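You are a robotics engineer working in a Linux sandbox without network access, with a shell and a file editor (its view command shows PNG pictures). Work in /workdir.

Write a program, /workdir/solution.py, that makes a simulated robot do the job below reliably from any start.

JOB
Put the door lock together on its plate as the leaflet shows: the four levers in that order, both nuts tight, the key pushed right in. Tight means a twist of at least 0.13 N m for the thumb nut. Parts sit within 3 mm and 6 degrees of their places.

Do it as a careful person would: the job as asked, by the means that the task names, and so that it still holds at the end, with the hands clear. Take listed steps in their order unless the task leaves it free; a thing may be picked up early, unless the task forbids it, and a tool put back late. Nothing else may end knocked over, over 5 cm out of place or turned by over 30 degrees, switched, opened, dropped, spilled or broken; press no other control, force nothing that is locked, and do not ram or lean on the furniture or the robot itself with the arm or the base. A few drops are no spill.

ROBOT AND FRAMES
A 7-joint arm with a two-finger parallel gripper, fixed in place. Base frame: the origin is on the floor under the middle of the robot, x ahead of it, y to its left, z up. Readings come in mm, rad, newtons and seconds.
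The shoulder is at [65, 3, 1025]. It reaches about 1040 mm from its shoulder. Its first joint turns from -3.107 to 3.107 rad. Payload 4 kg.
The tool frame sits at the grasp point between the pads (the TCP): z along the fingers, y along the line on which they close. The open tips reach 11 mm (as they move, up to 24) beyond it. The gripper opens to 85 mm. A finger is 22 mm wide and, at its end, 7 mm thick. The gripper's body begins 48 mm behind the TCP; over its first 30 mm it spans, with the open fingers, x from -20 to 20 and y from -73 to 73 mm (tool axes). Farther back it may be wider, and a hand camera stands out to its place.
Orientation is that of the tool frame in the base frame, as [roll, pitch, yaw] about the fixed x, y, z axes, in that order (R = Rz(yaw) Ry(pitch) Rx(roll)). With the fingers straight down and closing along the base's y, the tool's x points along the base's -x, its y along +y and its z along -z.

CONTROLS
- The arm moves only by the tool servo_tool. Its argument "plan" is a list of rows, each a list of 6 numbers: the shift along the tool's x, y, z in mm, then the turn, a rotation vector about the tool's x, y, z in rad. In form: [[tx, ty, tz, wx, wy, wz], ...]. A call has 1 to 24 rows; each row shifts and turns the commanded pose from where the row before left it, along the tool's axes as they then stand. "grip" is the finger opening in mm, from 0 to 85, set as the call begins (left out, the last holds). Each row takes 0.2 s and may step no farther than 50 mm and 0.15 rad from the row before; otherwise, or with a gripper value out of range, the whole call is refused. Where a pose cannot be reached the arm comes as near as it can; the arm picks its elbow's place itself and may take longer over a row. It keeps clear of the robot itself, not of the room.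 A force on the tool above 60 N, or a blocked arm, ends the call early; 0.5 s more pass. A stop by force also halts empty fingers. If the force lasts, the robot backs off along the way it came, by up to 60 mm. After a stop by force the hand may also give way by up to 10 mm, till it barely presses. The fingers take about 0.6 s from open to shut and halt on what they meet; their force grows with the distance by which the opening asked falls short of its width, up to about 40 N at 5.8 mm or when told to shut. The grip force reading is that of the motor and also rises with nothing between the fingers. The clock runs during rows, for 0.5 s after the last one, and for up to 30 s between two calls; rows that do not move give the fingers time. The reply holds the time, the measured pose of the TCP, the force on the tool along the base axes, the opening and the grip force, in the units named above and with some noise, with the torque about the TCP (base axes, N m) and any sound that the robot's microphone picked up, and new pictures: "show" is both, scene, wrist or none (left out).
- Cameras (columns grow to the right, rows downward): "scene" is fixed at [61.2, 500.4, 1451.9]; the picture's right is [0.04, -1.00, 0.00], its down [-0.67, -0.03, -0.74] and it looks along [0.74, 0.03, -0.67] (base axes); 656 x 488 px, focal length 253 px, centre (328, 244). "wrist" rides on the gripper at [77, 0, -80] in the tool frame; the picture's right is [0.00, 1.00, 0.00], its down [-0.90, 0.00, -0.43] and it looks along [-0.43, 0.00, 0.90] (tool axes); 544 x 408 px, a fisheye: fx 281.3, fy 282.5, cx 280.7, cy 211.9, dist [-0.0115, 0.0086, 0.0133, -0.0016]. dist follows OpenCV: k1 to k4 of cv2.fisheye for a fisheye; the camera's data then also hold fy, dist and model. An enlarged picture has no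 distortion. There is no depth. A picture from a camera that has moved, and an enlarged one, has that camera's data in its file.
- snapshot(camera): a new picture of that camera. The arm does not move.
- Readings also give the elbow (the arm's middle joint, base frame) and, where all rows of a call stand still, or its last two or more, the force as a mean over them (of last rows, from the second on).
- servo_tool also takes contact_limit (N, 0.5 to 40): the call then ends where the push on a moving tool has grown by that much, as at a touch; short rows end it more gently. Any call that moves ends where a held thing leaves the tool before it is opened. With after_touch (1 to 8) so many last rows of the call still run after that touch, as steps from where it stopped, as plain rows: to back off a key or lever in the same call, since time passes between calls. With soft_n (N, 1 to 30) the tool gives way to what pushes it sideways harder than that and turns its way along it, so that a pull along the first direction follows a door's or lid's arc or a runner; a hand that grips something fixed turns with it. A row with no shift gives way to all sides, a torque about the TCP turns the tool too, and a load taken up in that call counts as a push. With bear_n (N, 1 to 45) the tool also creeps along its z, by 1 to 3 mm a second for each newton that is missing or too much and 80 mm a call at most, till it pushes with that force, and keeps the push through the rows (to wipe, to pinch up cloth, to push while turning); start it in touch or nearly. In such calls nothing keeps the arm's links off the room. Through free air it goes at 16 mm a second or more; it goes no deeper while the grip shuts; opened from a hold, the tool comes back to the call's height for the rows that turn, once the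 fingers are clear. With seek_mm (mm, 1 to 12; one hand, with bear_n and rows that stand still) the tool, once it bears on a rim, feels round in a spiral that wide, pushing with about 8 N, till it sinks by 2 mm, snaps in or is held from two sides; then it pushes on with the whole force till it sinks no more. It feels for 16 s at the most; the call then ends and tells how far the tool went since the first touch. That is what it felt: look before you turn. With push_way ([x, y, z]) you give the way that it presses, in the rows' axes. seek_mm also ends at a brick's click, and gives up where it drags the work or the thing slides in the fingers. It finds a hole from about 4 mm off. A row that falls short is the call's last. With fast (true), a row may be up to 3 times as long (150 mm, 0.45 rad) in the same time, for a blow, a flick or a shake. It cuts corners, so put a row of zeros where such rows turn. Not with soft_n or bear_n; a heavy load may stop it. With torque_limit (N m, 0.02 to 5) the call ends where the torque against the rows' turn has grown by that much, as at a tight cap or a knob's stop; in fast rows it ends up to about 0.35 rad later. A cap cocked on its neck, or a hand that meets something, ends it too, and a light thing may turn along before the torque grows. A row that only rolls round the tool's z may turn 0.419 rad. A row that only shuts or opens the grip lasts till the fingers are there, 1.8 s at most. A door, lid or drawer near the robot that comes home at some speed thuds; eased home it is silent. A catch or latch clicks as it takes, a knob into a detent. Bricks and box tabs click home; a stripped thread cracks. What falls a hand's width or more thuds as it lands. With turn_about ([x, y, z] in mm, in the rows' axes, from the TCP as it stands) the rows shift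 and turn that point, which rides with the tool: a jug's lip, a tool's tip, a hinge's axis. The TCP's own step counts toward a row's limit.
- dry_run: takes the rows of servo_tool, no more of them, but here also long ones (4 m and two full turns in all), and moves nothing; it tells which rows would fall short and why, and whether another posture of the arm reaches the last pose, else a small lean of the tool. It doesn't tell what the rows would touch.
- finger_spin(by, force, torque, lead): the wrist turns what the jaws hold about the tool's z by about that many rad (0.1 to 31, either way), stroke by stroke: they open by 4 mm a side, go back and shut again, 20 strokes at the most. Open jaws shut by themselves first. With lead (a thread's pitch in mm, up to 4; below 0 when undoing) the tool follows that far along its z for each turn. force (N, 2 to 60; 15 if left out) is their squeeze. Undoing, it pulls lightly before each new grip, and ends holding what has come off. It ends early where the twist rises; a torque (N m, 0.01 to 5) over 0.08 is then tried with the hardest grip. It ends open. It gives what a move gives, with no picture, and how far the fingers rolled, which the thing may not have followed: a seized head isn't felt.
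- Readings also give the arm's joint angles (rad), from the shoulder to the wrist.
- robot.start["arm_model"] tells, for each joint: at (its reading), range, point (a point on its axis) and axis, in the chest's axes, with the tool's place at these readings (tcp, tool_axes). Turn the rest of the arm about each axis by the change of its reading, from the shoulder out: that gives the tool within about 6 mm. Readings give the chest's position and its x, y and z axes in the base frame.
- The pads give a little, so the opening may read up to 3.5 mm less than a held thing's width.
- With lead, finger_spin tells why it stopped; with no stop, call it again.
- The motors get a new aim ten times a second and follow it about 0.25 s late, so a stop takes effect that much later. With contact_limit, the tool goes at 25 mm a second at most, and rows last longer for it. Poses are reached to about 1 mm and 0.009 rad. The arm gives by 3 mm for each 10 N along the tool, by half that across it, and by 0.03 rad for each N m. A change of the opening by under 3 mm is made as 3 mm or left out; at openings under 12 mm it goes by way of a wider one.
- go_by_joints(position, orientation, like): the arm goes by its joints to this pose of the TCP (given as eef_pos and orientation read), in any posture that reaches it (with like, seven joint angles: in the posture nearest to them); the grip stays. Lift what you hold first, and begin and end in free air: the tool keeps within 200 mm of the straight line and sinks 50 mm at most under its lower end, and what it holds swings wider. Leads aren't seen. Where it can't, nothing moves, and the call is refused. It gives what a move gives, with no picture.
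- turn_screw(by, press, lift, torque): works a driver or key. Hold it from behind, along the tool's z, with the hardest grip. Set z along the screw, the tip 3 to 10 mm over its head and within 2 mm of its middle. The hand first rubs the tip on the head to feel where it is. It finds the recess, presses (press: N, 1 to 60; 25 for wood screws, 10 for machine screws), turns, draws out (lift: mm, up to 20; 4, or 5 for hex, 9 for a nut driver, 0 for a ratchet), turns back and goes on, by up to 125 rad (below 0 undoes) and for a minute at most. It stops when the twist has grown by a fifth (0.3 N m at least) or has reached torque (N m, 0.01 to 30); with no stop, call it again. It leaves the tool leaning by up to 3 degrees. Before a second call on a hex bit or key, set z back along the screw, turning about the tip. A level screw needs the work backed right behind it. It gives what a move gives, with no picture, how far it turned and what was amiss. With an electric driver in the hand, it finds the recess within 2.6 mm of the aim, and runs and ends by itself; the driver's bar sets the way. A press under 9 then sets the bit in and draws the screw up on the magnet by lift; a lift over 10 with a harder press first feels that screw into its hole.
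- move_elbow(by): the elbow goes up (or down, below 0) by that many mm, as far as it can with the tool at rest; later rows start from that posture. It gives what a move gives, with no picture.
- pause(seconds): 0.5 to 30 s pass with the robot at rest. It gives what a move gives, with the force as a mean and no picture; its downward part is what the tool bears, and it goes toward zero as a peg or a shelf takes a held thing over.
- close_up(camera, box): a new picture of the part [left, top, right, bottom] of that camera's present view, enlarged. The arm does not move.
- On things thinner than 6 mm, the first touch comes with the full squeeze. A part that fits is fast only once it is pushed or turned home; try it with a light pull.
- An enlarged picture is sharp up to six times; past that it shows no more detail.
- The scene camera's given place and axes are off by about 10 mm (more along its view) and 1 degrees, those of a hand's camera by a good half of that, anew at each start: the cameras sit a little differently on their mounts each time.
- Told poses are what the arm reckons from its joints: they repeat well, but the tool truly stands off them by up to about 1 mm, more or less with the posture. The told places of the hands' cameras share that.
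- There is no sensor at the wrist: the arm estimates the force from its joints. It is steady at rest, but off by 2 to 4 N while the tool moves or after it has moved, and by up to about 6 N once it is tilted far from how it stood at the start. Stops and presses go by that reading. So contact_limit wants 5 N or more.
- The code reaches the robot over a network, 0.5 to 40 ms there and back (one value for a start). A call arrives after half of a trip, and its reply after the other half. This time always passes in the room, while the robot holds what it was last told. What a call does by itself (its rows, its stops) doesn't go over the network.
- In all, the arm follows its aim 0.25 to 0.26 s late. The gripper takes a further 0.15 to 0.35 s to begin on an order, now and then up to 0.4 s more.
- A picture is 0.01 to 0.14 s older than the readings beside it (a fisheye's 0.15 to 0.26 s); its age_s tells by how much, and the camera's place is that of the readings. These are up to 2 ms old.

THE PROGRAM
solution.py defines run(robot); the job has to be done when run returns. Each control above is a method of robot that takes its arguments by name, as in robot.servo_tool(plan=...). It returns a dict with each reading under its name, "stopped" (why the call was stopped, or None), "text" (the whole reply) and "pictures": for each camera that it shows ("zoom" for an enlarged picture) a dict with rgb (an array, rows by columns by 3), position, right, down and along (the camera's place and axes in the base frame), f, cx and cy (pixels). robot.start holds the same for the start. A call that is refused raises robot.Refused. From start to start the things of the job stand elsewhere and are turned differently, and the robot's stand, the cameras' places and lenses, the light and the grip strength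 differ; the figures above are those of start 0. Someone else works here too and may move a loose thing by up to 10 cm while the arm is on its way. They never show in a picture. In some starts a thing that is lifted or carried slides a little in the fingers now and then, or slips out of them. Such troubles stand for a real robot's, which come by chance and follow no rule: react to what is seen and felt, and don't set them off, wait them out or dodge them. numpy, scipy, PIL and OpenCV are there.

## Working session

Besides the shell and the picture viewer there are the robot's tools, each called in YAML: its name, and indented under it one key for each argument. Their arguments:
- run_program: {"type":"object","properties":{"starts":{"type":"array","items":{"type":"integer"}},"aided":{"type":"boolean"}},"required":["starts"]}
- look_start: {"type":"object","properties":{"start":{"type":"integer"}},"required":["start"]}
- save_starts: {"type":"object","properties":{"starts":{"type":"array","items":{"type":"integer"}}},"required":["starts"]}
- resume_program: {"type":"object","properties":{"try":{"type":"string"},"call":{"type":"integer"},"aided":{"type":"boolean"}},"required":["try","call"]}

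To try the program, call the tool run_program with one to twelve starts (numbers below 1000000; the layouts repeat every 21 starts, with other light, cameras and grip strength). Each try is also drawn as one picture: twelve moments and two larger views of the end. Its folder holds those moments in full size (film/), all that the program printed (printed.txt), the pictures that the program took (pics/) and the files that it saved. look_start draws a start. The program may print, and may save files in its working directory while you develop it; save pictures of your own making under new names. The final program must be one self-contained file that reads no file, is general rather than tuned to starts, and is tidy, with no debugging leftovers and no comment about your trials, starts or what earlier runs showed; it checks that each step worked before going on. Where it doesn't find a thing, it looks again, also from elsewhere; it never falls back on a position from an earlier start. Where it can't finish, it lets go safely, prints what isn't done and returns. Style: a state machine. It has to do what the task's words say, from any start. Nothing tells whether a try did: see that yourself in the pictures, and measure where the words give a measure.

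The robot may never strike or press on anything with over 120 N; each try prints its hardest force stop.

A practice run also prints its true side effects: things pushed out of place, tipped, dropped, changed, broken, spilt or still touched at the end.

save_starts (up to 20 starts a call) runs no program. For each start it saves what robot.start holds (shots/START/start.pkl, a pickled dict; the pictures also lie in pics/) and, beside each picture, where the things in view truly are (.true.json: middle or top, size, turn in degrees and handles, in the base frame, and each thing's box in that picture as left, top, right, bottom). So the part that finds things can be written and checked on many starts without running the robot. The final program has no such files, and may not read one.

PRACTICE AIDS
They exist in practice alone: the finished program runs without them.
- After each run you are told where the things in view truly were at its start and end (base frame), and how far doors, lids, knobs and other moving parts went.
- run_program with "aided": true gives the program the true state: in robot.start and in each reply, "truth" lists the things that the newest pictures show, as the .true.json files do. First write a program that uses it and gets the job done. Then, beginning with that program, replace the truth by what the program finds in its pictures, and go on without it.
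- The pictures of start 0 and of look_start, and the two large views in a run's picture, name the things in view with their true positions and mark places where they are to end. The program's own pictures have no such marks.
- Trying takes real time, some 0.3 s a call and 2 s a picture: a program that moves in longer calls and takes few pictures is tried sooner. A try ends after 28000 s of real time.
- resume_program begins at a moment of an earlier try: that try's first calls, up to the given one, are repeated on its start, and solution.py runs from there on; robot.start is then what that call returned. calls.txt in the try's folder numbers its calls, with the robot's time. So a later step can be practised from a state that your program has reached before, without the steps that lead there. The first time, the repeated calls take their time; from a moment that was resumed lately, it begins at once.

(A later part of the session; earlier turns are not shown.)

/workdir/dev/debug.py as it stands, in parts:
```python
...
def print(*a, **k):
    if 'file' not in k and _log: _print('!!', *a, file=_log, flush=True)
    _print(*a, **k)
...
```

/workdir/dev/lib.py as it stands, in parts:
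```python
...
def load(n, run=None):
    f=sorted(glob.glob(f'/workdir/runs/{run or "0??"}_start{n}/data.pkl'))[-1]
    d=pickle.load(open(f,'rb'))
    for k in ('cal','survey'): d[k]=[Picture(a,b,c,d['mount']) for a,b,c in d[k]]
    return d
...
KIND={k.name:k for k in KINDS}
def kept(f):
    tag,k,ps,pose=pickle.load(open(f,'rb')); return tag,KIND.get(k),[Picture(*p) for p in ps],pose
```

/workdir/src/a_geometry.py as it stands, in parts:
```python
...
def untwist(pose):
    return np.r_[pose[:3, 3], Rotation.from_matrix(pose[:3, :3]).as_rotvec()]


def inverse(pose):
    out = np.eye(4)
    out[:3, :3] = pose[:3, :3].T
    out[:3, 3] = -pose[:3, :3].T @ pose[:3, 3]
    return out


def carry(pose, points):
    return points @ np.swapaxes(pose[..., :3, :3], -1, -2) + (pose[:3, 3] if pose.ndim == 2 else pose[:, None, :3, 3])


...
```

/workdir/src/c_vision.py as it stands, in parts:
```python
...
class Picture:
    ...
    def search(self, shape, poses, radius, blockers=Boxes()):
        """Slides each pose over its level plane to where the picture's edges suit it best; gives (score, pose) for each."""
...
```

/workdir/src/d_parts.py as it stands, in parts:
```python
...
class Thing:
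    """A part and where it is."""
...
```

```bash
cd /workdir && cat src/g_job.py | tail -n +271; cat dev/debug.py dev/lib.py dev/keeps.py dev/show3.py dev/resume.py dev/brief.py
```

```text
        self.width = grasp.width
        bench.loose.remove(part)
        bench.carried = Thing(part.kind, inverse(arm.pose) @ part.pose)
        self.check_grip()
        arm.move(raised(arm.pose, 34 if part.kind is KEY else 12), 4)
        self.check_grip()
        return State.ALIGN

    def holding(self):
        return self.bench.carried is not None and max(self.width - 4.5, 1.5) < self.arm.opening < self.width + 2.5

    def check_grip(self):
        if not self.holding():
            raise Trouble(f'the {self.step.kind.name} is not in the fingers')

    def free_spots(self, kind):
        """Poses to put a part down in, the nearest first; for a lever the rack comes before the bare bench."""
        bench, obstacles = self.bench, self.bench.obstacles()
        racks = [shift(-180, y, BENCH + 8) for y in range(-110, 40, 10) if kind in LEVERS]
        places = [shift(x, y, BENCH) for x in range(-120, 300, 20) for y in range(-160, 40, 20)]
        for spots, yaws in ((racks, (0, 180)), (places, range(0, 360, 45))):
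            spots.sort(key=lambda spot: np.linalg.norm((bench.lock @ spot - self.arm.pose)[:3, 3]))
            poses = [bench.lock @ spot @ turn('z', yaw) @ shift(*-kind.middle[:2]) for spot in spots for yaw in yaws]
            yield [pose for pose in poses if kind.shape.boxes.grown((12, 12, 0)).at(raised(pose, 0.5)).gap(obstacles) > 0]

    def drop_pose(self, spot, lean, hand, obstacles):
        """The tool's pose that holds the part just over the spot, leaning by at most so much toward an upright tool."""
        carried = self.bench.carried
        middle = shift(*carry(spot, carried.kind.middle))
        righting = untwist(swing((spot @ inverse(carried.pose))[:3, 2], -UP))
        pose = middle @ twist(unit(righting) * min(np.radians(lean), np.linalg.norm(righting))) @ inverse(middle) @ spot
        tool = raised(pose @ inverse(carried.pose), spot[2, 3] - carried.kind.shape.boxes.at(pose).corners()[:, 2].min())
        if self.bench.clearance(raised(tool, 20), hand, obstacles) > 0:
            for lift in np.arange(0.5, 6):
                if self.bench.clearance(raised(tool, lift), hand, obstacles) > 0:
                    return raised(tool, lift)
        return None

    def set_down(self):
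        """Puts the part down where it can be taken again in a better way."""
        arm, bench, kind = self.arm, self.bench, self.step.kind
        with contextlib.suppress(Trouble):
            self.measure_held()
        self.check_grip()
        opening = min(85, max(self.width + 10, 15))
        hand, obstacles = padded_hand(opening, self.width, 2, 0.5), bench.obstacles()
        good = list(itertools.islice((grasp for grasp in kind.grasps if self.seating(inverse(grasp.pose), grasp.width)), 6))
        for spots in self.free_spots(kind):
            for lean, spot in itertools.product((0, 15, 30, 45) if kind in LEVERS else (0, 8), spots):
                tool = self.drop_pose(spot, lean, hand, obstacles)
                if tool is not None and any(self.room_at(spot @ grasp.pose, grasp.width, obstacles) for grasp in good):
                    note('spot', bench.show(spot), lean, bench.show(tool @ bench.carried.pose))
                    bench.travel(raised(tool, 20))
                    arm.move(tool, 2, contact_limit=6)
                    self.let_go(opening)
                    bench.loose.append(Thing(kind, spot))
                    return State.LOCATE
        raise Trouble(f'there is no room to put the {kind.name} down')

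    def let_go(self, opening):
        self.arm.grip(opening)
        self.bench.carried = None
        self.arm.move(self.arm.pose @ shift(z=-45), 6)

    # Putting a part in

    def measure_held(self):
        """Finds the part's pose in the fingers, where it may have slid."""
        arm, carried = self.arm, self.bench.carried
        arm.rest()
        self.check_grip()
        shape, pose, blockers = carried.kind.shape, arm.pose @ carried.pose, self.bench.blockers()
        picture = arm.close_up(shape.boxes.at(pose).grown(10).corners())
        pinch = arm.pose @ shift(z=finger_reach(self.width) - 4)
        best, seen = 0.0, pose
        for angle, aside, ahead in SLIDES:
            doubt = 0.012 * (0.4 * abs(angle) + abs(aside) + ahead)
            if best > 0.95 - doubt:
                break
            start = pinch @ shift(aside, 0, ahead) @ turn('y', angle) @ inverse(pinch) @ pose
            fit, share = fit_pose(shape, [picture], start, (1.5, 1.5, 1.5, 2, 3, 2), blockers=blockers, pivot=pinch)
            best, seen = best_of([(best, seen), (share - doubt, fit)])
        note('held', best, untwist(inverse(pinch) @ seen @ inverse(pose) @ pinch) * (1, 1, 1, 57, 57, 57), truth(carried.kind, seen))
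        keep('held', carried.kind, [picture], seen)
        if best < 0.45:
            raise Trouble(f'the {carried.kind.name} cannot be made out in the fingers')
        carried.pose = inverse(arm.pose) @ seen

    def measure_plate(self):
        """The plate's pose as it shows from here, since the told pose of the tool is a little off in each posture."""
        arm, bench = self.arm, self.bench
        picture = arm.close_up(PLATE.boxes.part(slice(1, None)).at(bench.lock).corners())
        blockers = sum((thing.boxes for thing in bench.built), bench.carried.boxes.at(arm.pose)).grown(1)
        pose, share = fit_pose(PLATE, [picture], bench.lock, (1, 1, 0.3, 0.05, 0.05, 0.2), (1.5, 1, 0.6, 0.5), blockers)
        note('plate', share, untwist(inverse(bench.lock) @ pose) * (1, 1, 1, 57, 57, 57))
        keep('plate', None, [picture], pose)
        return pose if share > 0.5 else bench.lock

    def tool_for(self, height):
        """The tool's pose that holds the part this high over its seat."""
        return self.plate @ raised(self.seat, height) @ inverse(self.bench.carried.pose)

    def align(self):
        arm, bench = self.arm, self.bench
        self.plate = bench.lock
        for attempt in range(4):
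            seating = self.seating(bench.carried.pose, self.width)
            if seating is None:
                return State.SET_DOWN
            _, self.seat, self.lift = seating
            error = untwist(inverse(arm.pose) @ self.tool_for(self.step.hover))
            if attempt and np.linalg.norm(error[:3]) < 3 and np.linalg.norm(error[3:]) < 0.04:
                return State.INSERT
            bench.travel(self.tool_for(self.step.hover))
            self.measure_held()
            self.plate = self.measure_plate()
        raise Trouble(f'the {self.step.name} does not come to rest in the fingers')

    def misfit(self, pose, height):
        """How far a part's extremities are from where they should be at this height over the seat: across and up."""
        kind, ideal = self.step.kind, self.plate @ raised(self.seat, height)
        points = np.array([[0, 0, 0], 2 * kind.middle]) if kind.is_round else kind.shape.boxes.corners()
        miss = carry(pose, points) - carry(ideal, points)
        return np.linalg.norm(miss[:, :2], axis=1).max(), max(miss[:, 2], key=abs)

    def insert(self):
        arm, bench, step = self.arm, self.bench, self.step
        arm.settle(self.tool_for(step.hover))
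        goal = self.tool_for(self.lift)
        stopped = arm.move(goal, 2, contact_limit=7)
        if step.kind is not KEY:
            self.measure_held()
        across, up = self.misfit(arm.pose @ bench.carried.pose, self.lift)
        note('inserted', stopped, self.lift, untwist(inverse(goal) @ arm.pose)[:3], arm.reply['contact_force'], 'misfit', across, up)
        if across > 3 or up > {NUT: 4.5, KEY: 12}.get(step.kind, 3.5):
            raise Trouble(f'the {step.name} does not go in')
        return {NUT: State.TIGHTEN, KEY: State.PRESS}.get(step.kind, State.RELEASE)

    def spin(self, angle, torque):
        """Turns the nut on; gives the reason if the turning stopped."""
        reply = self.arm.note(self.robot.finger_spin(by=angle, force=15, torque=torque, lead=1.0))
        note('spin', reply['eef_pos'], reply['joint angles'][6], reply['fingers rolled'], reply['strokes'])
        return reply['stopped']

    def tighten(self):
        """Runs the nut down its stud, then takes it afresh and proves the twist."""
        arm, bench = self.arm, self.bench
        grasp = self.tool_for(0)
        self.part.pose, bench.carried = self.plate @ self.seat, None
        any(self.spin(31, 0.2) for _ in range(4))
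        arm.settle(grasp)
        self.spin(2, 0.2)
        self.tight = 'rose to the torque' in (self.spin(2, 0.15) or '')
        return State.RELEASE

    def press(self):
        """Pushes the key down until it bears on the plate."""
        bears = self.arm.move(self.tool_for(-9), 1, contact_limit=15)
        self.arm.rest()
        note('press', bears, self.misfit(self.arm.pose @ self.bench.carried.pose, 0), self.arm.reply['contact_force'])
        if not bears or self.misfit(self.arm.pose @ self.bench.carried.pose, 0)[1] > 2.5:
            raise Trouble('the key does not go right in')
        return State.RELEASE

    def release(self):
        self.let_go(min(85, max(self.width + 8, 15)))
        return State.CHECK

    def check(self):
        """Looks from two sides whether the part sits in its place."""
        bench, step = self.bench, self.step
        self.plate, part = bench.lock, Thing(step.kind, bench.lock @ self.seat)
        bench.loose.append(part)
        found = bench.measure(part, [])
        across, up = self.misfit(part.pose, 0)
        note('check', step.name, found, across, up, self.tight)
        if not found:
            bench.loose.remove(part)
        if not found or across > 2.8 or abs(up) > 2 or step.kind is NUT and not self.tight:
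            print(f'check: the {step.name} does not sit right')
            return State.FINISH
        bench.loose.remove(part)
        bench.built.append(Thing(step.kind, bench.lock @ self.seat))
        self.visits.clear()
        return State.LOCATE if len(bench.built) < len(STEPS) else State.FINISH

    def recover(self):
        """Backs off after a trouble; a part that is no longer held is looked for again."""
        arm, bench = self.arm, self.bench
        if self.visits[State.CALIBRATE] and not self.visits[State.SURVEY] or bench.lock is None:
            return State.FIND_PLATE
        arm.rest()
        if self.holding():
            height = (inverse(bench.lock @ self.step.seat) @ arm.pose @ bench.carried.pose)[2, 3]
            arm.move(raised(arm.pose, np.clip(self.step.hover - height, 0, 40)), 4, contact_limit=20)
            return State.ALIGN if self.visits[State.RECOVER] % 2 else State.SET_DOWN
        if bench.carried and arm.opening > 1.5:
            arm.grip(min(85, arm.opening + 8))
        bench.carried, place = None, arm.pose[:3, 3] * (1, 1, 0) + (bench.lock[2, 3] + BENCH) * UP
        arm.move(arm.pose @ shift(z=-45), 6)
        pose = bench.viewpoint(place, (0.05, 0.05), 260)
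        if pose is not None:
            bench.travel(pose)
            bench.scan()
        return State.LOCATE

    def finish(self):
        """Puts down what is still held, takes the hand clear and tells what is left undone."""
        arm, bench = self.arm, self.bench
        with contextlib.suppress(Trouble, self.robot.Refused):
            if self.holding():
                self.set_down()
        with contextlib.suppress(Trouble, self.robot.Refused):
            if bench.lock is not None:
                bench.travel(arm.lookout(arm.bearing(bench.lock[:3, 3])))
        undone = [step.name for step in STEPS[len(bench.built):]]
        print('Not done: ' + ', '.join(undone) if undone else 'The lock is assembled.')
        return State.DONE


def run(robot):
    Job(robot).run()


# ---- development only
import pickle, os, time
np.set_printoptions(precision=2, suppress=True, linewidth=200)
_log = open('log.txt', 'w') if not os.environ.get('OFFLINE') else None
_n = [0]
_job = [None]
def note(*a):
    if a[0] == 'STATE':
        job = _job[0] = a[2]; b = job.bench
        a = ('==', a[1], job.step.name if len(b.built) < len(STEPS) else '', 't=%.0f' % job.arm.reply['time'], 'call', _calls[0], 'cpu %.0f' % time.process_time())
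        if _log: pickle.dump(dict(state=a[1], call=_calls[0], lock=b.lock, mount=job.arm.mount, told=job.arm.told_mount, start={k: v for k, v in _start[0].items()}if _calls[0]==0 else None, pose=job.arm.pose, opening=job.arm.opening,
                 loose=[(t.kind.name, t.pose) for t in b.loose], built=[(t.kind.name, t.pose) for t in b.built],
                 carried=b.carried and (b.carried.kind.name, b.carried.pose), part=b.loose.index(job.part) if job.part in b.loose else None,
                 rest={k: v for k, v in vars(job).items() if k not in ('robot', 'arm', 'bench', 'part', 'visits', 'plan')}), open('state_%03d_%s.pkl' % (_calls[0], a[1]), 'wb'))
    print(*[round(float(x), 2) if isinstance(x, (float, np.floating)) else x for x in a], file=_log, flush=True)
def keep(tag, kind, pictures, pose):
    _n[0] += 1
    if _log: pickle.dump((tag, kind and kind.name, [(p.data, p.tool, p.opening, p.mount) for p in pictures], pose), open('keep_%03d_%s.pkl' % (_n[0], tag), 'wb'))
_calls = [0]
_truth = [None]
def truth(kind, pose):
    if not _truth[0]: return ''
    m = carry(pose, kind.middle); same = [t for t in _truth[0] if t['name'].endswith(kind.name) and 'knurled' not in t['name']]
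    if not same: return 'T:none'
    t = min(same, key=lambda t: np.linalg.norm(m - t['centre'])); d = m - t['centre']
    return 'T:%s d=%s tilt=%d/%d yaw%+d' % ('ok' if np.linalg.norm(d) < 3 + 1.5 * (kind is KEY) else 'OFF', d.round(1), angle_between(pose[:3, 2], UP), t['tilt'], 0 if kind.is_round else wrap(heading(pose) - t['yaw']))
_start = [None]
class _Counted:
    def __init__(s, r): s._r = r; s.start = r.start; s.Refused = r.Refused
    def __getattr__(s, k):
        def f(**kw):
            out = getattr(s._r, k)(**kw); _calls[0] += 1
            if out.get('truth'): _truth[0] = out['truth']
            if out.get('stopped'): note('  stopped:', k, out['stopped'])
            if 'sound' in out and out['sound']: note('  sound:', out['sound'])
            return out
        return f
_print = print
def print(*a, **k):
    if 'file' not in k and _log: _print('!!', *a, file=_log, flush=True)
    _print(*a, **k)
RESUME = None
def restore(job, d):
    b = job.bench; K = {k.name: k for k in KINDS}
    job.arm.mount = d['mount']; b.settle_on(d['lock'])
    b.loose = [Thing(K[k], p) for k, p in d['loose']]; b.built = [Thing(K[k], p) for k, p in d['built']]
    b.carried = d['carried'] and Thing(K[d['carried'][0]], d['carried'][1])
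    vars(job).update({k: v for k, v in d['rest'].items() if k not in ('setbacks', 'visits')}); job.part = None if d['part'] is None else b.loose[d['part']]
def run(robot):
    _start[0] = robot.start
    r = _Counted(robot)
    if RESUME:
        r.start, d = pickle.loads(__import__('base64').b64decode(RESUME))
        _start[0] = r.start
        job = Job(r); job.arm.note(robot.start); restore(job, d)
        _calls[0] = d['call']
        job.run(State[d['state']])
    else:
        Job(r).run()
import glob, pickle, sys, json, os
for _f in sorted(glob.glob('/workdir/src/[a-z]_*.py')): exec(compile(open(_f).read(), _f, 'exec'))
np.set_printoptions(precision=2, suppress=True, linewidth=170)
class Fake:
    def __init__(s, n): s.start = pickle.load(open(f'/workdir/shots/{n}/start.pkl', 'rb'))
def tile(ims, cols, out='/workdir/dev/t1.png'):
    W=max(i.shape[1] for i in ims); H=max(i.shape[0] for i in ims)
    ims=[cv2.copyMakeBorder(i,0,H-i.shape[0],0,W-i.shape[1],cv2.BORDER_CONSTANT) for i in ims]
    while len(ims)%cols: ims.append(np.zeros_like(ims[0]))
    cv2.imwrite(out,np.vstack([np.hstack(ims[i:i+cols]) for i in range(0,len(ims),cols)]))
def overlay(pic, items=(), text='', gamma=1.0):
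    im=(255*(pic.rgb[:,:,::-1]/255.)**gamma).astype(np.uint8).copy()
    for it in items:
        shape,pose=it[:2]; col=it[2] if len(it)>2 else (0,0,255)
        pts,_,_,o=pic.edges_of(shape,pose,Boxes())
        for q,k in zip(pic.project(carry(pose,pts)),o): cv2.circle(im,(int(q[0]*16),int(q[1]*16)),14,col if k else (255,255,0),-1,cv2.LINE_AA,4)
    cv2.putText(im,text,(4,16),0,.5,(255,255,255),1,cv2.LINE_AA)
    return im
def load(n, run=None):
    f=sorted(glob.glob(f'/workdir/runs/{run or "0??"}_start{n}/data.pkl'))[-1]
    d=pickle.load(open(f,'rb'))
    for k in ('cal','survey'): d[k]=[Picture(a,b,c,d['mount']) for a,b,c in d[k]]
    return d
def note(*a): print(*[round(float(x), 2) if isinstance(x, (float, np.floating)) else x for x in a])
def keep(*a): pass
def truth(*a): return ''
KIND={k.name:k for k in KINDS}
def kept(f):
    tag,k,ps,pose=pickle.load(open(f,'rb')); return tag,KIND.get(k),[Picture(*p) for p in ps],pose
# list the keep number of each logged picture line
import sys
n=0
for l in open(f'/workdir/runs/{sys.argv[1]}/log.txt'):
    if l.startswith(('examine','measure','held','plate','last look','dragged')): n+=1; tag=f'#{n} '
    else: tag=''
    if l.startswith('=='): call=int(l.split('call ')[1].split()[0])
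    if int(sys.argv[2])<=call<=int(sys.argv[3]) and not l.startswith('  stopped: servo_tool stopped in row') : print((tag+l.rstrip())[:int(sys.argv[4]) if len(sys.argv)>4 else 150])
# show3.py scale run:n,n run:n ...
exec(open('/workdir/dev/lib.py').read())
sc=float(sys.argv[1]); ims=[]
for a in sys.argv[2:]:
    run,ns=a.split(':')
    for n in ns.split(','):
        f=glob.glob(f'/workdir/runs/{run}/keep_{int(n):03d}_*.pkl')[0]; tag,k,ps,pose=kept(f)
        for p in ps: ims.append(cv2.resize(overlay(p,[(k.shape if k else PLATE,pose)],run[4:]+' '+f.split('keep_')[1][:-4],.75),None,fx=sc,fy=sc,interpolation=cv2.INTER_AREA))
tile(ims,min(len(ims),int(1700/(544*sc))))
# usage: resume.py run call [STATE]  -> solution.py that goes on from that state
import sys,glob,pickle,base64,os,re
os.system('sh /workdir/dev/build.sh')
run,call=sys.argv[1],int(sys.argv[2])
f=sorted(glob.glob(f'/workdir/runs/{run}/state_{call:03d}_{sys.argv[3] if len(sys.argv)>3 else "*"}.pkl'),key=os.path.getmtime)[0]
d=pickle.load(open(f,'rb'))
n=run.split('start')[1].split('_')[0]
st=pickle.load(open(sorted(glob.glob(f'/workdir/runs/*_start{n}/state_000*.pkl'))[-1],'rb'))['start']
st={k:v for k,v in st.items() if k!='truth'}; w=dict(st['pictures']['wrist']); w['rgb']=w['rgb']*0; st['pictures']={'wrist':w}
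import zlib
s=open('/workdir/solution.py').read().replace('RESUME = None','RESUME = %r'%base64.b64encode(zlib.compress(pickle.dumps((st,d))))).replace("pickle.loads(__import__('base64').b64decode(RESUME))","pickle.loads(__import__('zlib').decompress(__import__('base64').b64decode(RESUME)))")
open('/workdir/solution.py','w').write(s); print(f)
import sys,glob,re
for f in sorted(glob.glob(f'/workdir/runs/{sys.argv[1]}/log.txt')):
    L=open(f).read().splitlines(); print('##',f.split('/')[-2],[l for l in L if l.startswith('==')][-1][3:]); st=''
    for l in L:
        if l.startswith('=='): st=' '.join(l.split(' t=')[0].split()[1:])+' c'+l.split('call ')[1].split()[0]
        bad=l.startswith('!!') and 'assembled' not in l or 'sound' in l or l.startswith('== SET_DOWN') or ('stopped' in l and 'force on the tool changed' not in l and 'finger_spin' not in l)
        if l.startswith(('measure','held')) and 'T:OFF' in l: bad=True
        if l.startswith('held'):
            v=[float(x) for x in re.search(r'\[(.*?)\]',l).group(1).split()]
            if max(map(abs,v[:3]))>2.2 or max(map(abs,v[3:]))>4 or float(l.split()[1])<.6: bad=True
        if bad: print('  ',st,'|',l[:150])
```

```bash
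cd /workdir && ls runs | tail -8; python3 dev/keeps.py 032_start0 395 720 170 | grep -v '^examine' | head -120
```

```text
027_start4
028_start13
029_start4
030_start4
031_start4
032_start0
032_start1
032_start13
== ALIGN cover t=808 call 408 cpu 23
#67 held 0.6 [-3.21  0.3   5.19 -0.23  0.07  0.08] T:OFF d=[-3.7  2.5 -5.4] tilt=0/0 yaw+0
#68 plate 0.96 [-0.54  0.09  0.03 -0.   -0.   -0.02]
#69 held 0.73 [-0.14  0.21 -0.06  0.15  0.03 -0.02] T:OFF d=[-3.6  3.1 -5.6] tilt=0/0 yaw+0
#70 plate 0.91 [-0.64  0.03  0.01 -0.   -0.   -0.02]
== INSERT cover t=821 call 416 cpu 27
#71 held 0.75 [ 0.45  0.07  0.08  0.11 -0.93 -0.07] T:OFF d=[-3.1  2.5 -5.2] tilt=0/1 yaw+0
inserted True 0.3 [ -0.02  -0.76 -16.04] [-0.5, 2.1, -1.3] misfit 0.98 16.74
!! insert: the cover does not go in
== RECOVER cover t=834 call 422 cpu 29
== ALIGN cover t=837 call 423 cpu 29
#72 held 0.73 [-0.33  0.1   0.23 -0.09 -0.   -0.03] T:OFF d=[-3.4  3.1 -5. ] tilt=0/0 yaw+0
#73 plate 0.95 [-0.59 -0.02  0.01 -0.   -0.   -0.03]
== INSERT cover t=841 call 427 cpu 31
#74 held 0.61 [ 0.13 -0.2  -0.07  0.24 -6.12  0.28] T:OFF d=[-4.   2.5 -4.9] tilt=6/5 yaw+0
inserted True 0.3 [-0.52  0.78 -9.94] [-1.1, 2.9, -1.9] misfit 3.16 16.67
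!! insert: the cover does not go in
== RECOVER cover t=856 call 434 cpu 33
== SET_DOWN cover t=861 call 435 cpu 33
#75 held 0.61 [ 4.02  0.12  0.06 -3.3   1.28 -0.75] T:OFF d=[-0.6  0.6 -5.4] tilt=6/5 yaw+0
spot [140.  -0. -23.   0.   0.  90.] 0 [140.   -0.  -22.5   0.    0.   90. ]
== LOCATE cover t=880 call 442 cpu 36
#76 measure cover 1.14 [138.3   1.4 -22.9  -0.1  -0.1  87.8] [(0.3, 0.05), (-0.3, 0.5)] T:ok d=[1.3 0.1 0.6] tilt=0/0 yaw+0
plan 1.2 False
== PICK cover t=893 call 450 cpu 37
grasp [  0.    0.   25.3 180.    0.    0. ] 58 66
#77 last look 1.15 [-0.14  0.32 -0.05 -0.   -0.    0.  ]
at grasp [-0.12  0.44  0.21  0.01 -0.    0.  ] [0.1, 3.8, -1.0]
gripped 58.0 31.3 [-2.0, 2.2, -1.8]
== ALIGN cover t=923 call 465 cpu 37
#78 held 1.04 [-0.57 -0.91 -0.02  0.72 -0.11  0.2 ] T:ok d=[0.9 0.8 0.4] tilt=0/0 yaw+0
#79 plate 1.0 [-0.54 -0.02  0.02 -0.   -0.   -0.03]
== INSERT cover t=931 call 470 cpu 37
#80 held 1.05 [-0.34 -0.    0.25 -0.56  0.3  -0.08] T:ok d=[ 1.   1.3 -0. ] tilt=0/1 yaw+0
inserted False 0.3 [-0.44 -0.57 -1.45] [1.5, -0.6, 0.7] misfit 1.19 1.66
== RELEASE cover t=945 call 477 cpu 37
== CHECK cover t=951 call 479 cpu 37
#81 measure cover 1.0 [-1.   0.7  0.1 -0.4 -0.  -0. ] [(0.3, 0.05), (-0.3, 0.5)] T:ok d=[ 1.4  1.2 -0.4] tilt=0/1 yaw+0
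check cover True 1.34 0.37 None
== LOCATE left nut t=963 call 484 cpu 38
#82 measure nut 1.1 [  73.5 -173.5  -24.     0.8    0.2    0.3] [(0.3, 0.05), (-0.3, 0.5)] T:ok d=[ 1.8  0.2 -1. ] tilt=0/0 yaw+0
plan 1.39 False
== PICK left nut t=973 call 493 cpu 38
grasp [  0.    0.   26.5 180.    0.    0. ] 19 31
#83 last look 1.08 [-0.25 -0.4  -0.02 -0.    0.    0.  ]
at grasp [-0.08  0.15  0.3  -0.    0.   -0.  ] [0.8, 2.1, -0.3]
gripped 18.4 39.6 [0.7, 2.1, -0.3]
== ALIGN left nut t=999 call 506 cpu 38
#84 held 1.15 [-0.81  1.1   0.55  0.02 -1.03 -0.  ] T:ok d=[ 0.9  0.2 -1. ] tilt=0/0 yaw+0
#85 plate 1.04 [-0.13 -0.55  0.05 -0.    0.    0.04]
== INSERT left nut t=1004 call 509 cpu 39
#86 held 1.14 [-0.45 -0.29  0.23 -0.   -1.36  0.02] T:ok d=[ 0.4  0.2 -1.2] tilt=1/0 yaw+0
inserted True 3.0 [-0.48  0.22 -1.98] [0.1, 0.6, -0.7] misfit 1.01 1.75
== TIGHTEN left nut t=1016 call 516 cpu 39
spin [461.0, 439.5, 817.4] -2.86 15.71 6
spin [460.7, 439.1, 816.3] -2.85 15.71 6
  stopped: finger_spin the twist at the wrist rose to the torque asked for
spin [460.9, 437.9, 814.6] -2.06 5.72 4
spin [460.4, 438.3, 813.9] -1.84 2.01 3
  stopped: finger_spin the twist at the wrist rose to the torque asked for
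spin [460.9, 438.8, 814.0] -1.99 0.19 2
== RELEASE left nut t=1228 call 526 cpu 39
== CHECK left nut t=1233 call 528 cpu 39
#87 measure nut 1.06 [-44.3 -14.1  25.1  -0.6  -0.2  90. ] [(0.3, 0.05), (-0.3, 0.5)] T:ok d=[1.1 1.3 0. ] tilt=0/0 yaw+0
check left nut True 0.53 0.08 True
== LOCATE right nut t=1263 call 539 cpu 39
#88 measure nut 1.12 [ 182.7 -122.2  -23.7    0.6   -0.1   -0.3] [(0.3, 0.05), (-0.3, 0.5)] T:ok d=[ 2.3  1.3 -0.7] tilt=0/0 yaw+0
plan 1.39 False
== PICK right nut t=1275 call 548 cpu 40
grasp [  0.    0.   26.5 180.    0.    0. ] 19 31
#89 last look 1.06 [-0.06 -0.58 -0.01  0.    0.   -0.  ]
at grasp [ 0.24 -0.43 -0.7  -0.   -0.   -0.  ] [0.1, 2.2, -0.5]
gripped 18.4 40.0 [0.2, 2.1, -0.4]
== ALIGN right nut t=1300 call 560 cpu 40
#90 held 0.94 [-0.76  0.5   0.74 -0.18 -5.21  0.01] T:ok d=[ 0.6  0.3 -0.5] tilt=5/0 yaw+0
#91 plate 0.84 [-0.04 -0.39 -0.   -0.   -0.   -0.06]
#92 held 1.11 [-0.51 -0.31  0.45 -0.15  2.26 -0.  ] T:ok d=[ 0.2 -0.5 -1.5] tilt=2/5 yaw+0
#93 plate 0.77 [-0.26 -0.2   0.02  0.    0.   -0.07]
== INSERT right nut t=1311 call 568 cpu 40
#94 held 1.15 [-0.25  0.09  0.2  -0.21  0.78  0.01] T:ok d=[ 0.5  0.2 -1.4] tilt=0/3 yaw+0
inserted True 3.0 [ 0.06 -0.85 -4.81] [-0.7, 1.0, -0.5] misfit 0.93 4.58
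!! insert: the right nut does not go in
== RECOVER right nut t=1323 call 575 cpu 40
== ALIGN right nut t=1324 call 576 cpu 40
#95 held 1.14 [ 0.5   0.28  0.06  0.13  0.23 -0.02] T:ok d=[ 0.8 -0.  -1.4] tilt=0/2 yaw+0
#96 plate 0.88 [ 0.03  0.09  0.01  0.   -0.   -0.09]
== INSERT right nut t=1327 call 580 cpu 40
#97 held 1.15 [-0.57  0.18 -0.01 -0.07 -0.14  0.03] T:ok d=[-0.1 -0.3 -1.5] tilt=0/2 yaw+0
inserted True 3.0 [ 0.67  0.12 -4.53] [-2.0, 2.5, 0.5] misfit 0.25 4.54
!! insert: the right nut does not go in
== RECOVER right nut t=1339 call 587 cpu 40
== SET_DOWN right nut t=1340 call 588 cpu 40
#98 held 1.12 [-0.03 -0.31  0.03  0.08  0.    0.05] T:ok d=[ 0.5 -0.5 -1.2] tilt=0/2 yaw+0
spot [ 40. -80. -23.   0.   0.  90.] 0 [ 40.  -80.  -22.5  -0.    0.   90. ]
== LOCATE right nut t=1354 call 594 cpu 41
#99 measure nut 1.1 [ 40.5 -78.3 -22.7  -0.5  -0.7  89.7] [(0.3, 0.05), (-0.3, 0.5)] T:ok d=[1.7 0.8 0.3] tilt=0/0 yaw+0
plan 1.39 False
== PICK right nut t=1364 call 600 cpu 41
grasp [  0.    0.   26.5 180.    0.    0. ] 19 31
#100 last look 1.03 [-0.11  0.2  -0.    0.    0.   -0.  ]
at grasp [ 0.08  0.24  0.31 -0.    0.   -0.  ] [-0.4, 1.2, 0.5]
gripped 18.4 39.9 [-0.6, 1.2, 0.5]
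== ALIGN right nut t=1395 call 615 cpu 42
#101 held 1.1 [-0.83  1.02  0.52  0.05 -0.87 -0.  ] T:ok d=[ 0.2 -0.7 -0.6] tilt=0/0 yaw+0
#102 plate 0.71 [-0.04 -0.58  0.02  0.   -0.   -0.04]
== INSERT right nut t=1401 call 620 cpu 42
#103 held 1.15 [-0.06  0.19  0.85 -0.16 -1.32  0.02] T:ok d=[ 0.7  0.2 -1.4] tilt=1/0 yaw+0
inserted False 3.0 [-0.62 -0.38 -2.45] [-1.6, -0.4, 4.6] misfit 0.85 1.62
== TIGHTEN right nut t=1412 call 627 cpu 42
spin [523.1, 376.6, 818.0] -2.88 15.88 6
spin [523.6, 377.0, 817.5] -2.87 15.71 6
  stopped: finger_spin the twist at the wrist rose to the torque asked for
spin [523.1, 377.5, 816.6] -1.64 5.72 4
  stopped: finger_spin the twist at the wrist rose to the torque asked for
spin [524.4, 376.9, 815.6] -0.31 0.3 2
  stopped: finger_spin the twist at the wrist rose to the torque asked for
spin [524.6, 377.0, 815.7] -0.34 0.04 2
== RELEASE right nut t=1618 call 637 cpu 42
== CHECK right nut t=1623 call 639 cpu 42
#104 measure nut 1.07 [ 44.  -14.2  25.6  -0.8  -0.3  90.4] [(0.3, 0.05), (-0.3, 0.5)] T:ok d=[1.5 0.8 0.6] tilt=0/0 yaw+0
```

```bash
cd /workdir && python3 dev/keeps.py 032_start0 640 720 190 | grep -v '^examine' | head -60; grep -n "stopped" runs/032_start0/log.txt | tail -12 | cut -c1-220; grep -n -i key runs/032_start0/printed.txt | head
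```

```text
== LOCATE key t=1633 call 644 cpu 42
#105 measure key 0.71 [265.5 -85.  -19.9  -0.4  -0.3  -0.4] [(0.3, 0.05), (-0.3, 0.5)] T:ok d=[ 0.9 -0.   1.6] tilt=0/0 yaw+0
plan 0.54 False
== PICK key t=1642 call 651 cpu 42
grasp [  0.    0.   69.9 180.    0.    0. ] 3.4 15.4
#106 last look 0.8 [-0.48 -0.19  0.01  0.    0.    0.01]
at grasp [ 0.39  0.6  -0.42  0.01 -0.    0.  ] [-2.6, 1.8, 1.0]
gripped 4.1 36.2 [-2.7, 0.5, 0.5]
== ALIGN key t=1668 call 663 cpu 43
#107 held 0.92 [ 0.35 -0.16  0.34  0.04  0.41  0.  ] T:ok d=[-0.  -0.3  1.1] tilt=0/0 yaw+0
#108 plate 0.98 [-0.26 -0.16  0.   -0.    0.    0.03]
== INSERT key t=1674 call 666 cpu 43
inserted False 2.0 [-0.09 -0.28 -0.1 ] [-0.4, 1.8, 0.2] misfit 0.31 0.11
== PRESS key t=1685 call 671 cpu 43
press False (np.float64(0.7649415845246915), np.float64(-0.6485045942998795)) [-2.3, -0.7, 13.5]
!! press: the key does not go right in
== RECOVER key t=1691 call 674 cpu 43
== ALIGN key t=1693 call 675 cpu 43
#109 held 0.91 [-0.21  0.06  0.09  0.13 -0.17  0.11] T:ok d=[ 0.4 -0.4  0.8] tilt=0/1 yaw+0
#110 plate 1.0 [-0.31 -0.2   0.   -0.    0.    0.03]
== INSERT key t=1697 call 679 cpu 43
inserted False 2.0 [-0.06  0.48 -0.52] [-1.1, 2.6, 0.5] misfit 0.91 0.58
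== PRESS key t=1708 call 684 cpu 43
press False (np.float64(0.46241080699498216), np.float64(-0.888077221461117)) [-4.4, -0.6, 12.6]
!! press: the key does not go right in
== RECOVER key t=1714 call 687 cpu 43
== SET_DOWN key t=1716 call 688 cpu 43
#111 held 0.95 [ 0.    0.05 -0.02  0.1   0.16 -0.01] T:ok d=[-0.1 -0.4  0.6] tilt=0/1 yaw+0
spot [ -0.  -76.7 -23.    0.    0.    0. ] 0 [ -0.  -76.7 -22.5  -0.    0.    0. ]
== LOCATE key t=1730 call 694 cpu 43
#112 measure key 0.67 [ -0.6 -75.8 -21.4   0.4   0.3   1.2] [(0.3, 0.05), (-0.3, 0.5)] T:ok d=[ 1.1 -0.   2. ] tilt=0/0 yaw+1
plan 0.54 False
== PICK key t=1744 call 702 cpu 44
grasp [  0.    0.   69.9 180.    0.    0. ] 3.4 15.4
#113 last look 0.88 [ 0.65  0.29  0.01  0.   -0.   -0.01]
at grasp [ 0.57  0.53  0.17  0.   -0.01  0.  ] [-0.3, 1.9, -0.5]
gripped 4.1 36.9 [-1.0, 1.5, 1.1]
== ALIGN key t=1773 call 716 cpu 44
!! align: the arm was stopped on its way
== RECOVER key t=1774 call 717 cpu 44
#114 examine key 0.37 [-58.9 -30.6 -22.4  -2.6   1.7 176.9] T:none
175:  stopped: servo_tool stopped in row 16: the force on the tool changed by as much as was asked; the commanded pose now lies on the row's line, as far along as the tool got
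184:  stopped: servo_tool stopped in row 21: the force on the tool changed by as much as was asked; the commanded pose now lies on the row's line, as far along as the tool got
222:  stopped: servo_tool stopped in row 7: the force on the tool changed by as much as was asked; the commanded pose now lies on the row's line, as far along as the tool got
228:  stopped: finger_spin the twist at the wrist rose to the torque asked for
231:  stopped: finger_spin the twist at the wrist rose to the torque asked for
251:  stopped: servo_tool stopped in row 7: the force on the tool changed by as much as was asked; the commanded pose now lies on the row's line, as far along as the tool got
260:  stopped: servo_tool stopped in row 7: the force on the tool changed by as much as was asked; the commanded pose now lies on the row's line, as far along as the tool got
285:  stopped: finger_spin the twist at the wrist rose to the torque asked for
287:  stopped: finger_spin the twist at the wrist rose to the torque asked for
289:  stopped: finger_spin the twist at the wrist rose to the torque asked for
333:  stopped: servo_tool stopped in row 4: the held thing left the tool; the commanded pose is now the measured one
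334:!! align: the arm was stopped on its way
6:press: the key does not go right in
7:press: the key does not go right in
9:locate: the key is not to be seen
10:locate: the key is no longer in its place
11:locate: the key is not to be seen
12:locate: the key is no longer in its place
13:locate: the key is not to be seen
14:locate: the key is not to be seen
15:Not done: key
```

```bash
cd /workdir && python3 dev/show3.py 1.0 032_start0:67,78,84,90,94,101
```

```text
(no output)
```

View /workdir/dev/t1.png

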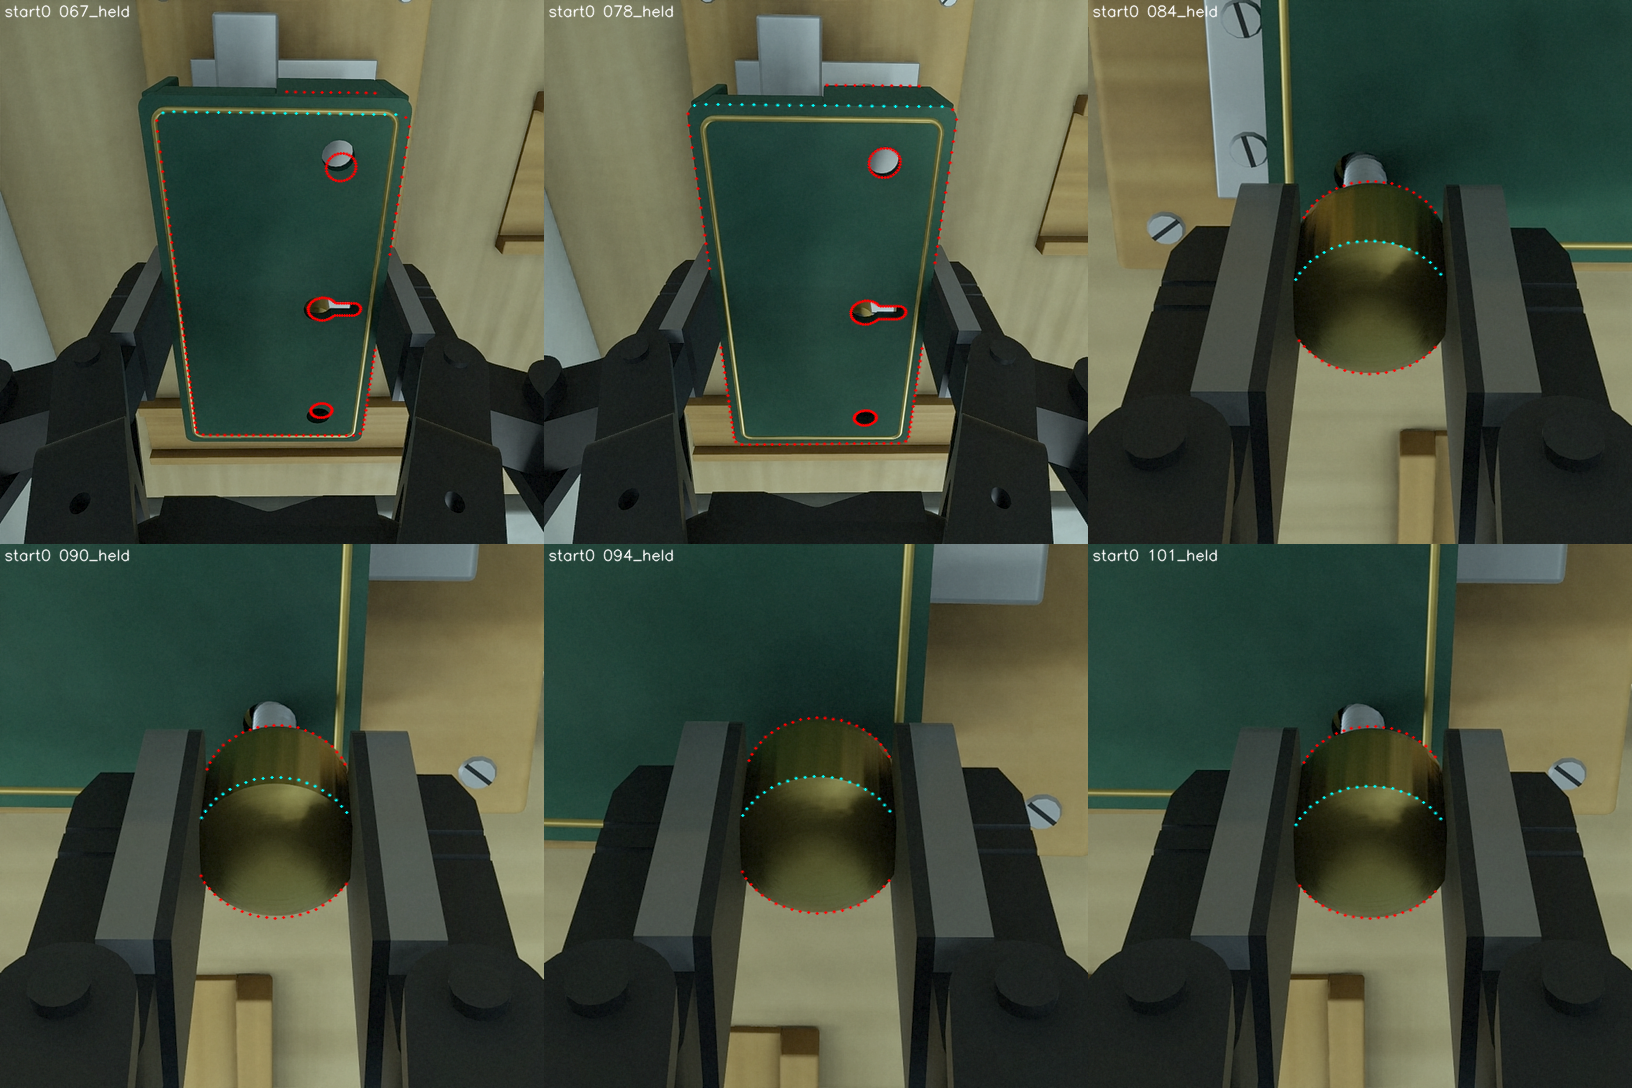

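```bash
cd /workdir && cat > dev/held_data.py <<'EOF'
# collects every in-hand picture with the pose expected from the grasp and the truth from the log
import re
def held_cases(pattern):
    out=[]
    for d in sorted(glob.glob('/workdir/runs/'+pattern)):
        if not os.path.exists(d+'/log.txt'): continue
        n=0; base=None; prev=''
        for l in open(d+'/log.txt'):
            if l.startswith(('examine','measure','held','plate','last look','dragged')): n+=1
            if l.startswith('=='):
                st=l.split()[1]; call=int(l.split('call ')[1].split()[0])
                if st=='ALIGN' and prev in('PICK',''):
                    f=d+'/state_%03d_ALIGN.pkl'%call
                    s=pickle.load(open(f,'rb')); base=s['carried'][1]; first=True
                prev=st
            if l.startswith('held') and base is not None:
                f=glob.glob(d+'/keep_%03d_held.pkl'%n)
                if not f: continue
                tag,k,ps,pose=kept(f[0]); m=re.search(r'd=\[(.*?)\] tilt=(\d+)/(\d+)',l)
                true=carry(pose,k.middle)-np.array([float(x) for x in m.group(1).split()]) if m else None
                out.append(dict(name=d.split('/')[-1]+':%d'%n,kind=k,pic=ps[0],old=pose,base=base,true=true,width=s['rest']['width'],state=st,first=first,
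                    lock=s['lock'],built=[Thing(KIND[a],b) for a,b in s['built']],loose=[Thing(KIND[a],b) for a,b in s['loose']]))
                first=False
    return out
EOF
cat > dev/t_held0.py <<'EOF'
exec(open('/workdir/dev/lib.py').read()); exec(open('/workdir/dev/held_data.py').read())
for c in held_cases('032_*'):
    p=c['pic']; k=c['kind']; I=inverse(p.tool)
    e=carry(c['base'],k.middle)
    print(c['name'][4:].ljust(12),k.name[:6].ljust(6),c['state'][:3],'*' if c['first'] else ' ','open %.1f'%p.opening,'fit',(carry(I@c['old'],k.middle)-e).round(1),'true',None if c['true'] is None else (carry(I,c['true'])-e).round(1))
EOF
python3 dev/t_held0.py
```

```text
start0:16    bolt   ALI * open 20.7 fit [ 0.1  0.3 -0.1] true [ 1.  -2.   0.2]
start0:18    bolt   INS   open 20.7 fit [0.  0.4 0.1] true [ 1.2 -1.4  0.2]
start0:22    brass  ALI * open 22.8 fit [-2.5  0.7 -0.9] true [-2.6  1.7 -0.7]
start0:24    brass  INS   open 22.8 fit [-3.6  0.7 -0.6] true [-2.9  2.3 -1.3]
start0:28    blued  ALI * open 26.0 fit [-2.4  0.1  0.6] true [-2.   2.1  0.2]
start0:30    blued  ALI   open 26.0 fit [-2.4  0.1  1.5] true [-2.2  2.3  1.4]
start0:32    blued  ALI   open 26.0 fit [-2.4  0.1  1.5] true [-2.3  0.8  1.8]
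start0:34    blued  INS   open 26.0 fit [-2.4  0.1  1.6] true [-2.3  1.1  1.7]
start0:42    copper ALI * open 24.8 fit [-1.9  0.1 -0.2] true [-1.6  1.7 -0.6]
start0:44    copper INS   open 24.8 fit [-2.1  0.1 -0.1] true [-1.3  1.4 -0.3]
start0:48    black  ALI * open 24.0 fit [-2.6  0.3 -0.2] true [-2.6  1.7  0.3]
start0:50    black  INS   open 24.0 fit [-2.6  0.3 -0.2] true [-2.2  1.6 -0.5]
start0:54    sleeve ALI * open 12.4 fit [-2.3 -0.5  0.1] true [-3.2 -0.5  0.2]
start0:56    sleeve INS   open 12.4 fit [-2.2 -0.5  0. ] true [-3.3 -1.3  0. ]
start0:61    sleeve ALI * open 13.6 fit [-2.8  0.6  0.2] true [-3.8  0.6  0.6]
start0:63    sleeve INS   open 13.6 fit [-2.8  0.7  0.3] true [-4.3  0.2 -0. ]
start0:67    cover  ALI * open 58.0 fit [-5.3  1.4  5.3] true [-0.9  0.6 -0.1]
start0:69    cover  ALI   open 58.0 fit [-5.4  1.4  5.3] true [-0.7  1.1 -0.2]
start0:71    cover  INS   open 58.0 fit [-5.4  1.4  5.3] true [-1.4  1.   0.1]
start0:72    cover  ALI   open 58.0 fit [-5.4  1.5  5.3] true [-0.7  1.3  0.3]
start0:74    cover  INS   open 58.0 fit [-5.4  1.4  4.9] true [-0.8  0.4  0. ]
start0:75    cover  SET   open 58.0 fit [-1.5  1.6  5.1] true [-0.5  1.7 -0.3]
start0:78    cover  ALI * open 58.0 fit [-2.8  0.   0.1] true [-2.9  1.2  0.5]
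start0:80    cover  INS   open 58.0 fit [-2.7  0.   0.2] true [-2.5  1.7  0.2]
start0:84    nut    ALI * open 18.4 fit [-3.1  0.3  0.8] true [-3.9 -0.2 -0.2]
start0:86    nut    INS   open 18.4 fit [-3.5  0.3  0.9] true [-3.9  0.2 -0.3]
start0:90    nut    ALI * open 18.9 fit [-2.9 -0.3  0.6] true [-3.5 -0.5  0.1]
start0:92    nut    ALI   open 18.9 fit [-3.4 -0.2  1.1] true [-3.  -0.7 -0.3]
start0:94    nut    INS   open 18.9 fit [-3.7 -0.3  1.5] true [-4.1 -0.5  0.1]
start0:95    nut    ALI   open 18.9 fit [-3.8 -0.3  1.7] true [-4.3 -0.8  0.2]
start0:97    nut    INS   open 18.9 fit [-3.7 -0.3  1.5] true [-3.4 -0.4  0. ]
start0:98    nut    SET   open 18.9 fit [-3.8 -0.2  1.6] true [-3.7 -1.   0.4]
start0:101   nut    ALI * open 18.4 fit [-3.2  0.4  0.9] true [-2.8 -0.2  0.3]
start0:103   nut    INS   open 18.4 fit [-3.5  0.4  1.2] true [-4.1  0.1 -0.2]
start0:107   key    ALI * open 4.1 fit [-1.9  0.8  0.2] true [-2.1  0.6  1.3]
start0:109   key    ALI   open 4.1 fit [-1.8  0.8  0.3] true [-2.4  0.8  1.1]
start0:111   key    SET   open 4.1 fit [-1.9  0.9  0.3] true [-2.1  0.5  0.9]
start1:22    bolt   ALI * open 36.1 fit [-1.2 -1.4  0.4] true [-1.3 -4.1 -0.3]
start1:24    bolt   INS   open 36.1 fit [-1.2 -1.3  0.4] true [-0.7 -4.5 -0.6]
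start1:28    brass  ALI * open 22.8 fit [-1.5 -0.   0.1] true [-3.2 -1.  -0.6]
start1:30    brass  INS   open 22.8 fit [-1.5 -0.   0.3] true [-3.1 -0.1 -0.6]
start1:34    blued  ALI * open 26.0 fit [-2.7 -0.7  0.2] true [-4.6 -1.4 -1.2]
start1:36    blued  INS   open 26.0 fit [-2.6 -0.7  0.3] true [-4.  -0.7 -1. ]
start1:43    copper ALI * open 25.3 fit [-2.1 -1.2  1.1] true [-4.6 -1.2  0.9]
start1:45    copper ALI   open 25.3 fit [-2.  -1.1  1. ] true [-4.6 -1.3  1.1]
start1:47    copper INS   open 25.3 fit [-2.1 -1.2  1.2] true [-4.3 -2.   0.5]
start1:51    black  ALI * open 23.9 fit [-2.  -0.8  0.4] true [-3.9 -0.7 -0.3]
start1:53    black  INS   open 23.9 fit [-2.  -0.8  0.4] true [-3.5 -0.8 -0.9]
start1:57    sleeve ALI * open 13.6 fit [-1.8 -0.9  0.1] true [-1.4 -2.7 -0. ]
start1:59    sleeve INS   open 13.6 fit [-1.5 -1.  -0.2] true [-0.9 -3.7 -0.5]
start1:63    sleeve ALI * open 13.6 fit [-2.1 -1.  -0. ] true [-1.7 -3.6 -0.2]
start1:65    sleeve INS   open 13.6 fit [-5.7 -1.1  4. ] true [-1.9 -2.7  0.3]
start1:66    sleeve ALI   open 13.6 fit [-6.4 -1.1  3.7] true [-0.7 -0.4  0.2]
start1:68    sleeve ALI   open 13.6 fit [-6.4 -1.2  3.9] true [-0.3 -0.   0. ]
start1:70    sleeve INS   open 13.6 fit [-6.5 -1.2  4.2] true [-0.7 -0.1  0.3]
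start1:71    sleeve SET   open 13.6 fit [-6.4 -1.2  4. ] true [-0.5  0.4 -0.1]
start1:74    sleeve ALI * open 13.6 fit [-2.1 -1.  -0.2] true [-2.2 -3.5  0.1]
start1:76    sleeve INS   open 13.6 fit [-2.3 -1.   0.1] true [-1.5 -3.6  0. ]
start1:80    cover  ALI * open 58.0 fit [-2.  -0.8  0.3] true [-3.9 -1.4 -0.6]
start1:82    cover  INS   open 58.0 fit [-1.9 -0.8  0.4] true [-4.3 -1.1 -0.7]
start1:86    nut    ALI * open 18.9 fit [-3.9 -1.3  1.6] true [-2.6 -3.2 -0.8]
start1:88    nut    INS   open 18.9 fit [-4.2 -1.2  1.9] true [-2.7 -3.4 -0.4]
start1:92    nut    ALI * open 18.9 fit [-3.8 -0.7  1.6] true [-1.4 -3.3 -0.3]
start1:94    nut    ALI   open 18.9 fit [-4.  -0.6  1.9] true [-2.6 -3.4 -0.2]
start1:96    nut    INS   open 18.9 fit [-3.9 -0.5  1.8] true [-2.3 -3.6  0.4]
start13:23   bolt   ALI * open 20.8 fit [-0.4  0.8 -0.9] true [-0.2 -1.1  0.1]
start13:25   bolt   SET   open 20.8 fit [-0.4  1.   0. ] true [-0.2 -1.2  0.1]
start13:36   bolt   ALI * open 20.8 fit [-1.2  0.6  0.2] true [-1.  -1.2 -0.7]
start13:38   bolt   INS   open 20.8 fit [-1.4  0.6  0.3] true [-1.5 -1.3 -0.4]
start13:42   brass  ALI * open 22.8 fit [-1.2  1.2 -0.2] true [-1.3  2.4 -0.6]
start13:44   brass  INS   open 22.8 fit [-1.2  1.2 -0.2] true [-1.1  1.9 -1.5]
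start13:48   blued  ALI * open 26.0 fit [-1.5  1.8  0.2] true [-1.1  2.1 -0.4]
start13:50   blued  INS   open 26.0 fit [-1.5  1.9  0.3] true [-1.3  2.4 -0.7]
start13:57   copper ALI * open 24.8 fit [-0.2  1.3  0.3] true [ 0.3 -0.7 -0.5]
start13:59   copper INS   open 24.8 fit [-0.4  1.3  0.6] true [ 0.5 -0.9  0.1]
```

```bash
cd /workdir && cat > dev/t_a.py <<'EOF'
exec(open('/workdir/dev/lib.py').read())
for run,n,st in (('032_start0',80,'477_RELEASE'),('032_start0',86,'516_TIGHTEN'),('032_start0',107,'666_INSERT')):
    tag,k,ps,pose=kept(glob.glob(f'/workdir/runs/{run}/keep_{n:03d}_*')[0]); s=pickle.load(open(f'/workdir/runs/{run}/state_{st}.pkl','rb'))
    print(untwist(inverse(s['pose'])@ps[0].tool)*(1,1,1,57,57,57), untwist(inverse(s['told'])@s['mount'])*(1,1,1,57,57,57))
s=pickle.load(open(f'/workdir/runs/032_start0/state_000_FIND_PLATE.pkl','rb'))['start']
print(s['eef_pos'],s['orientation'],{k:v for k,v in s['pictures']['wrist'].items() if k!='rgb'})
print({k:v for k,v in ps[0].data.items() if k!='rgb'})
EOF
python3 dev/t_a.py
```

```text
[ 1.75 -0.95  0.07 -0.04  0.27  0.03] [ 1.27  2.32  0.39  0.28  0.8  -0.58]
[ 2.23  0.47 -0.14 -0.12  0.15 -0.01] [ 1.27  2.32  0.39  0.28  0.8  -0.58]
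[ 2.3  -1.03  0.11 -0.09  0.15  0.04] [ 1.27  2.32  0.39  0.28  0.8  -0.58]
[443.0, -9.8, 1065.7] [3.14, 0.0, 3.14] {'position': array([ 367.2,   -9.7, 1146.1]), 'right': array([0., 1., 0.]), 'down': array([ 0.9 , -0.  ,  0.43]), 'along': array([ 0.43, -0.  , -0.9 ]), 'f': 281.3, 'cx': 280.7, 'cy': 211.9, 'fy': 282.5, 'dist': array([-0.01,  0.01,  0.01, -0.  ]), 'model': 'fisheye', 'age_s': 0.188}
{'position': array([549.6, 353.9, 945.8]), 'right': array([-0.71, -0.7 , -0.  ]), 'down': array([-0.64,  0.64,  0.43]), 'along': array([-0.3,  0.3, -0.9]), 'f': 821.6, 'cx': 300.6, 'cy': 85.8, 'age_s': 0.19}
```

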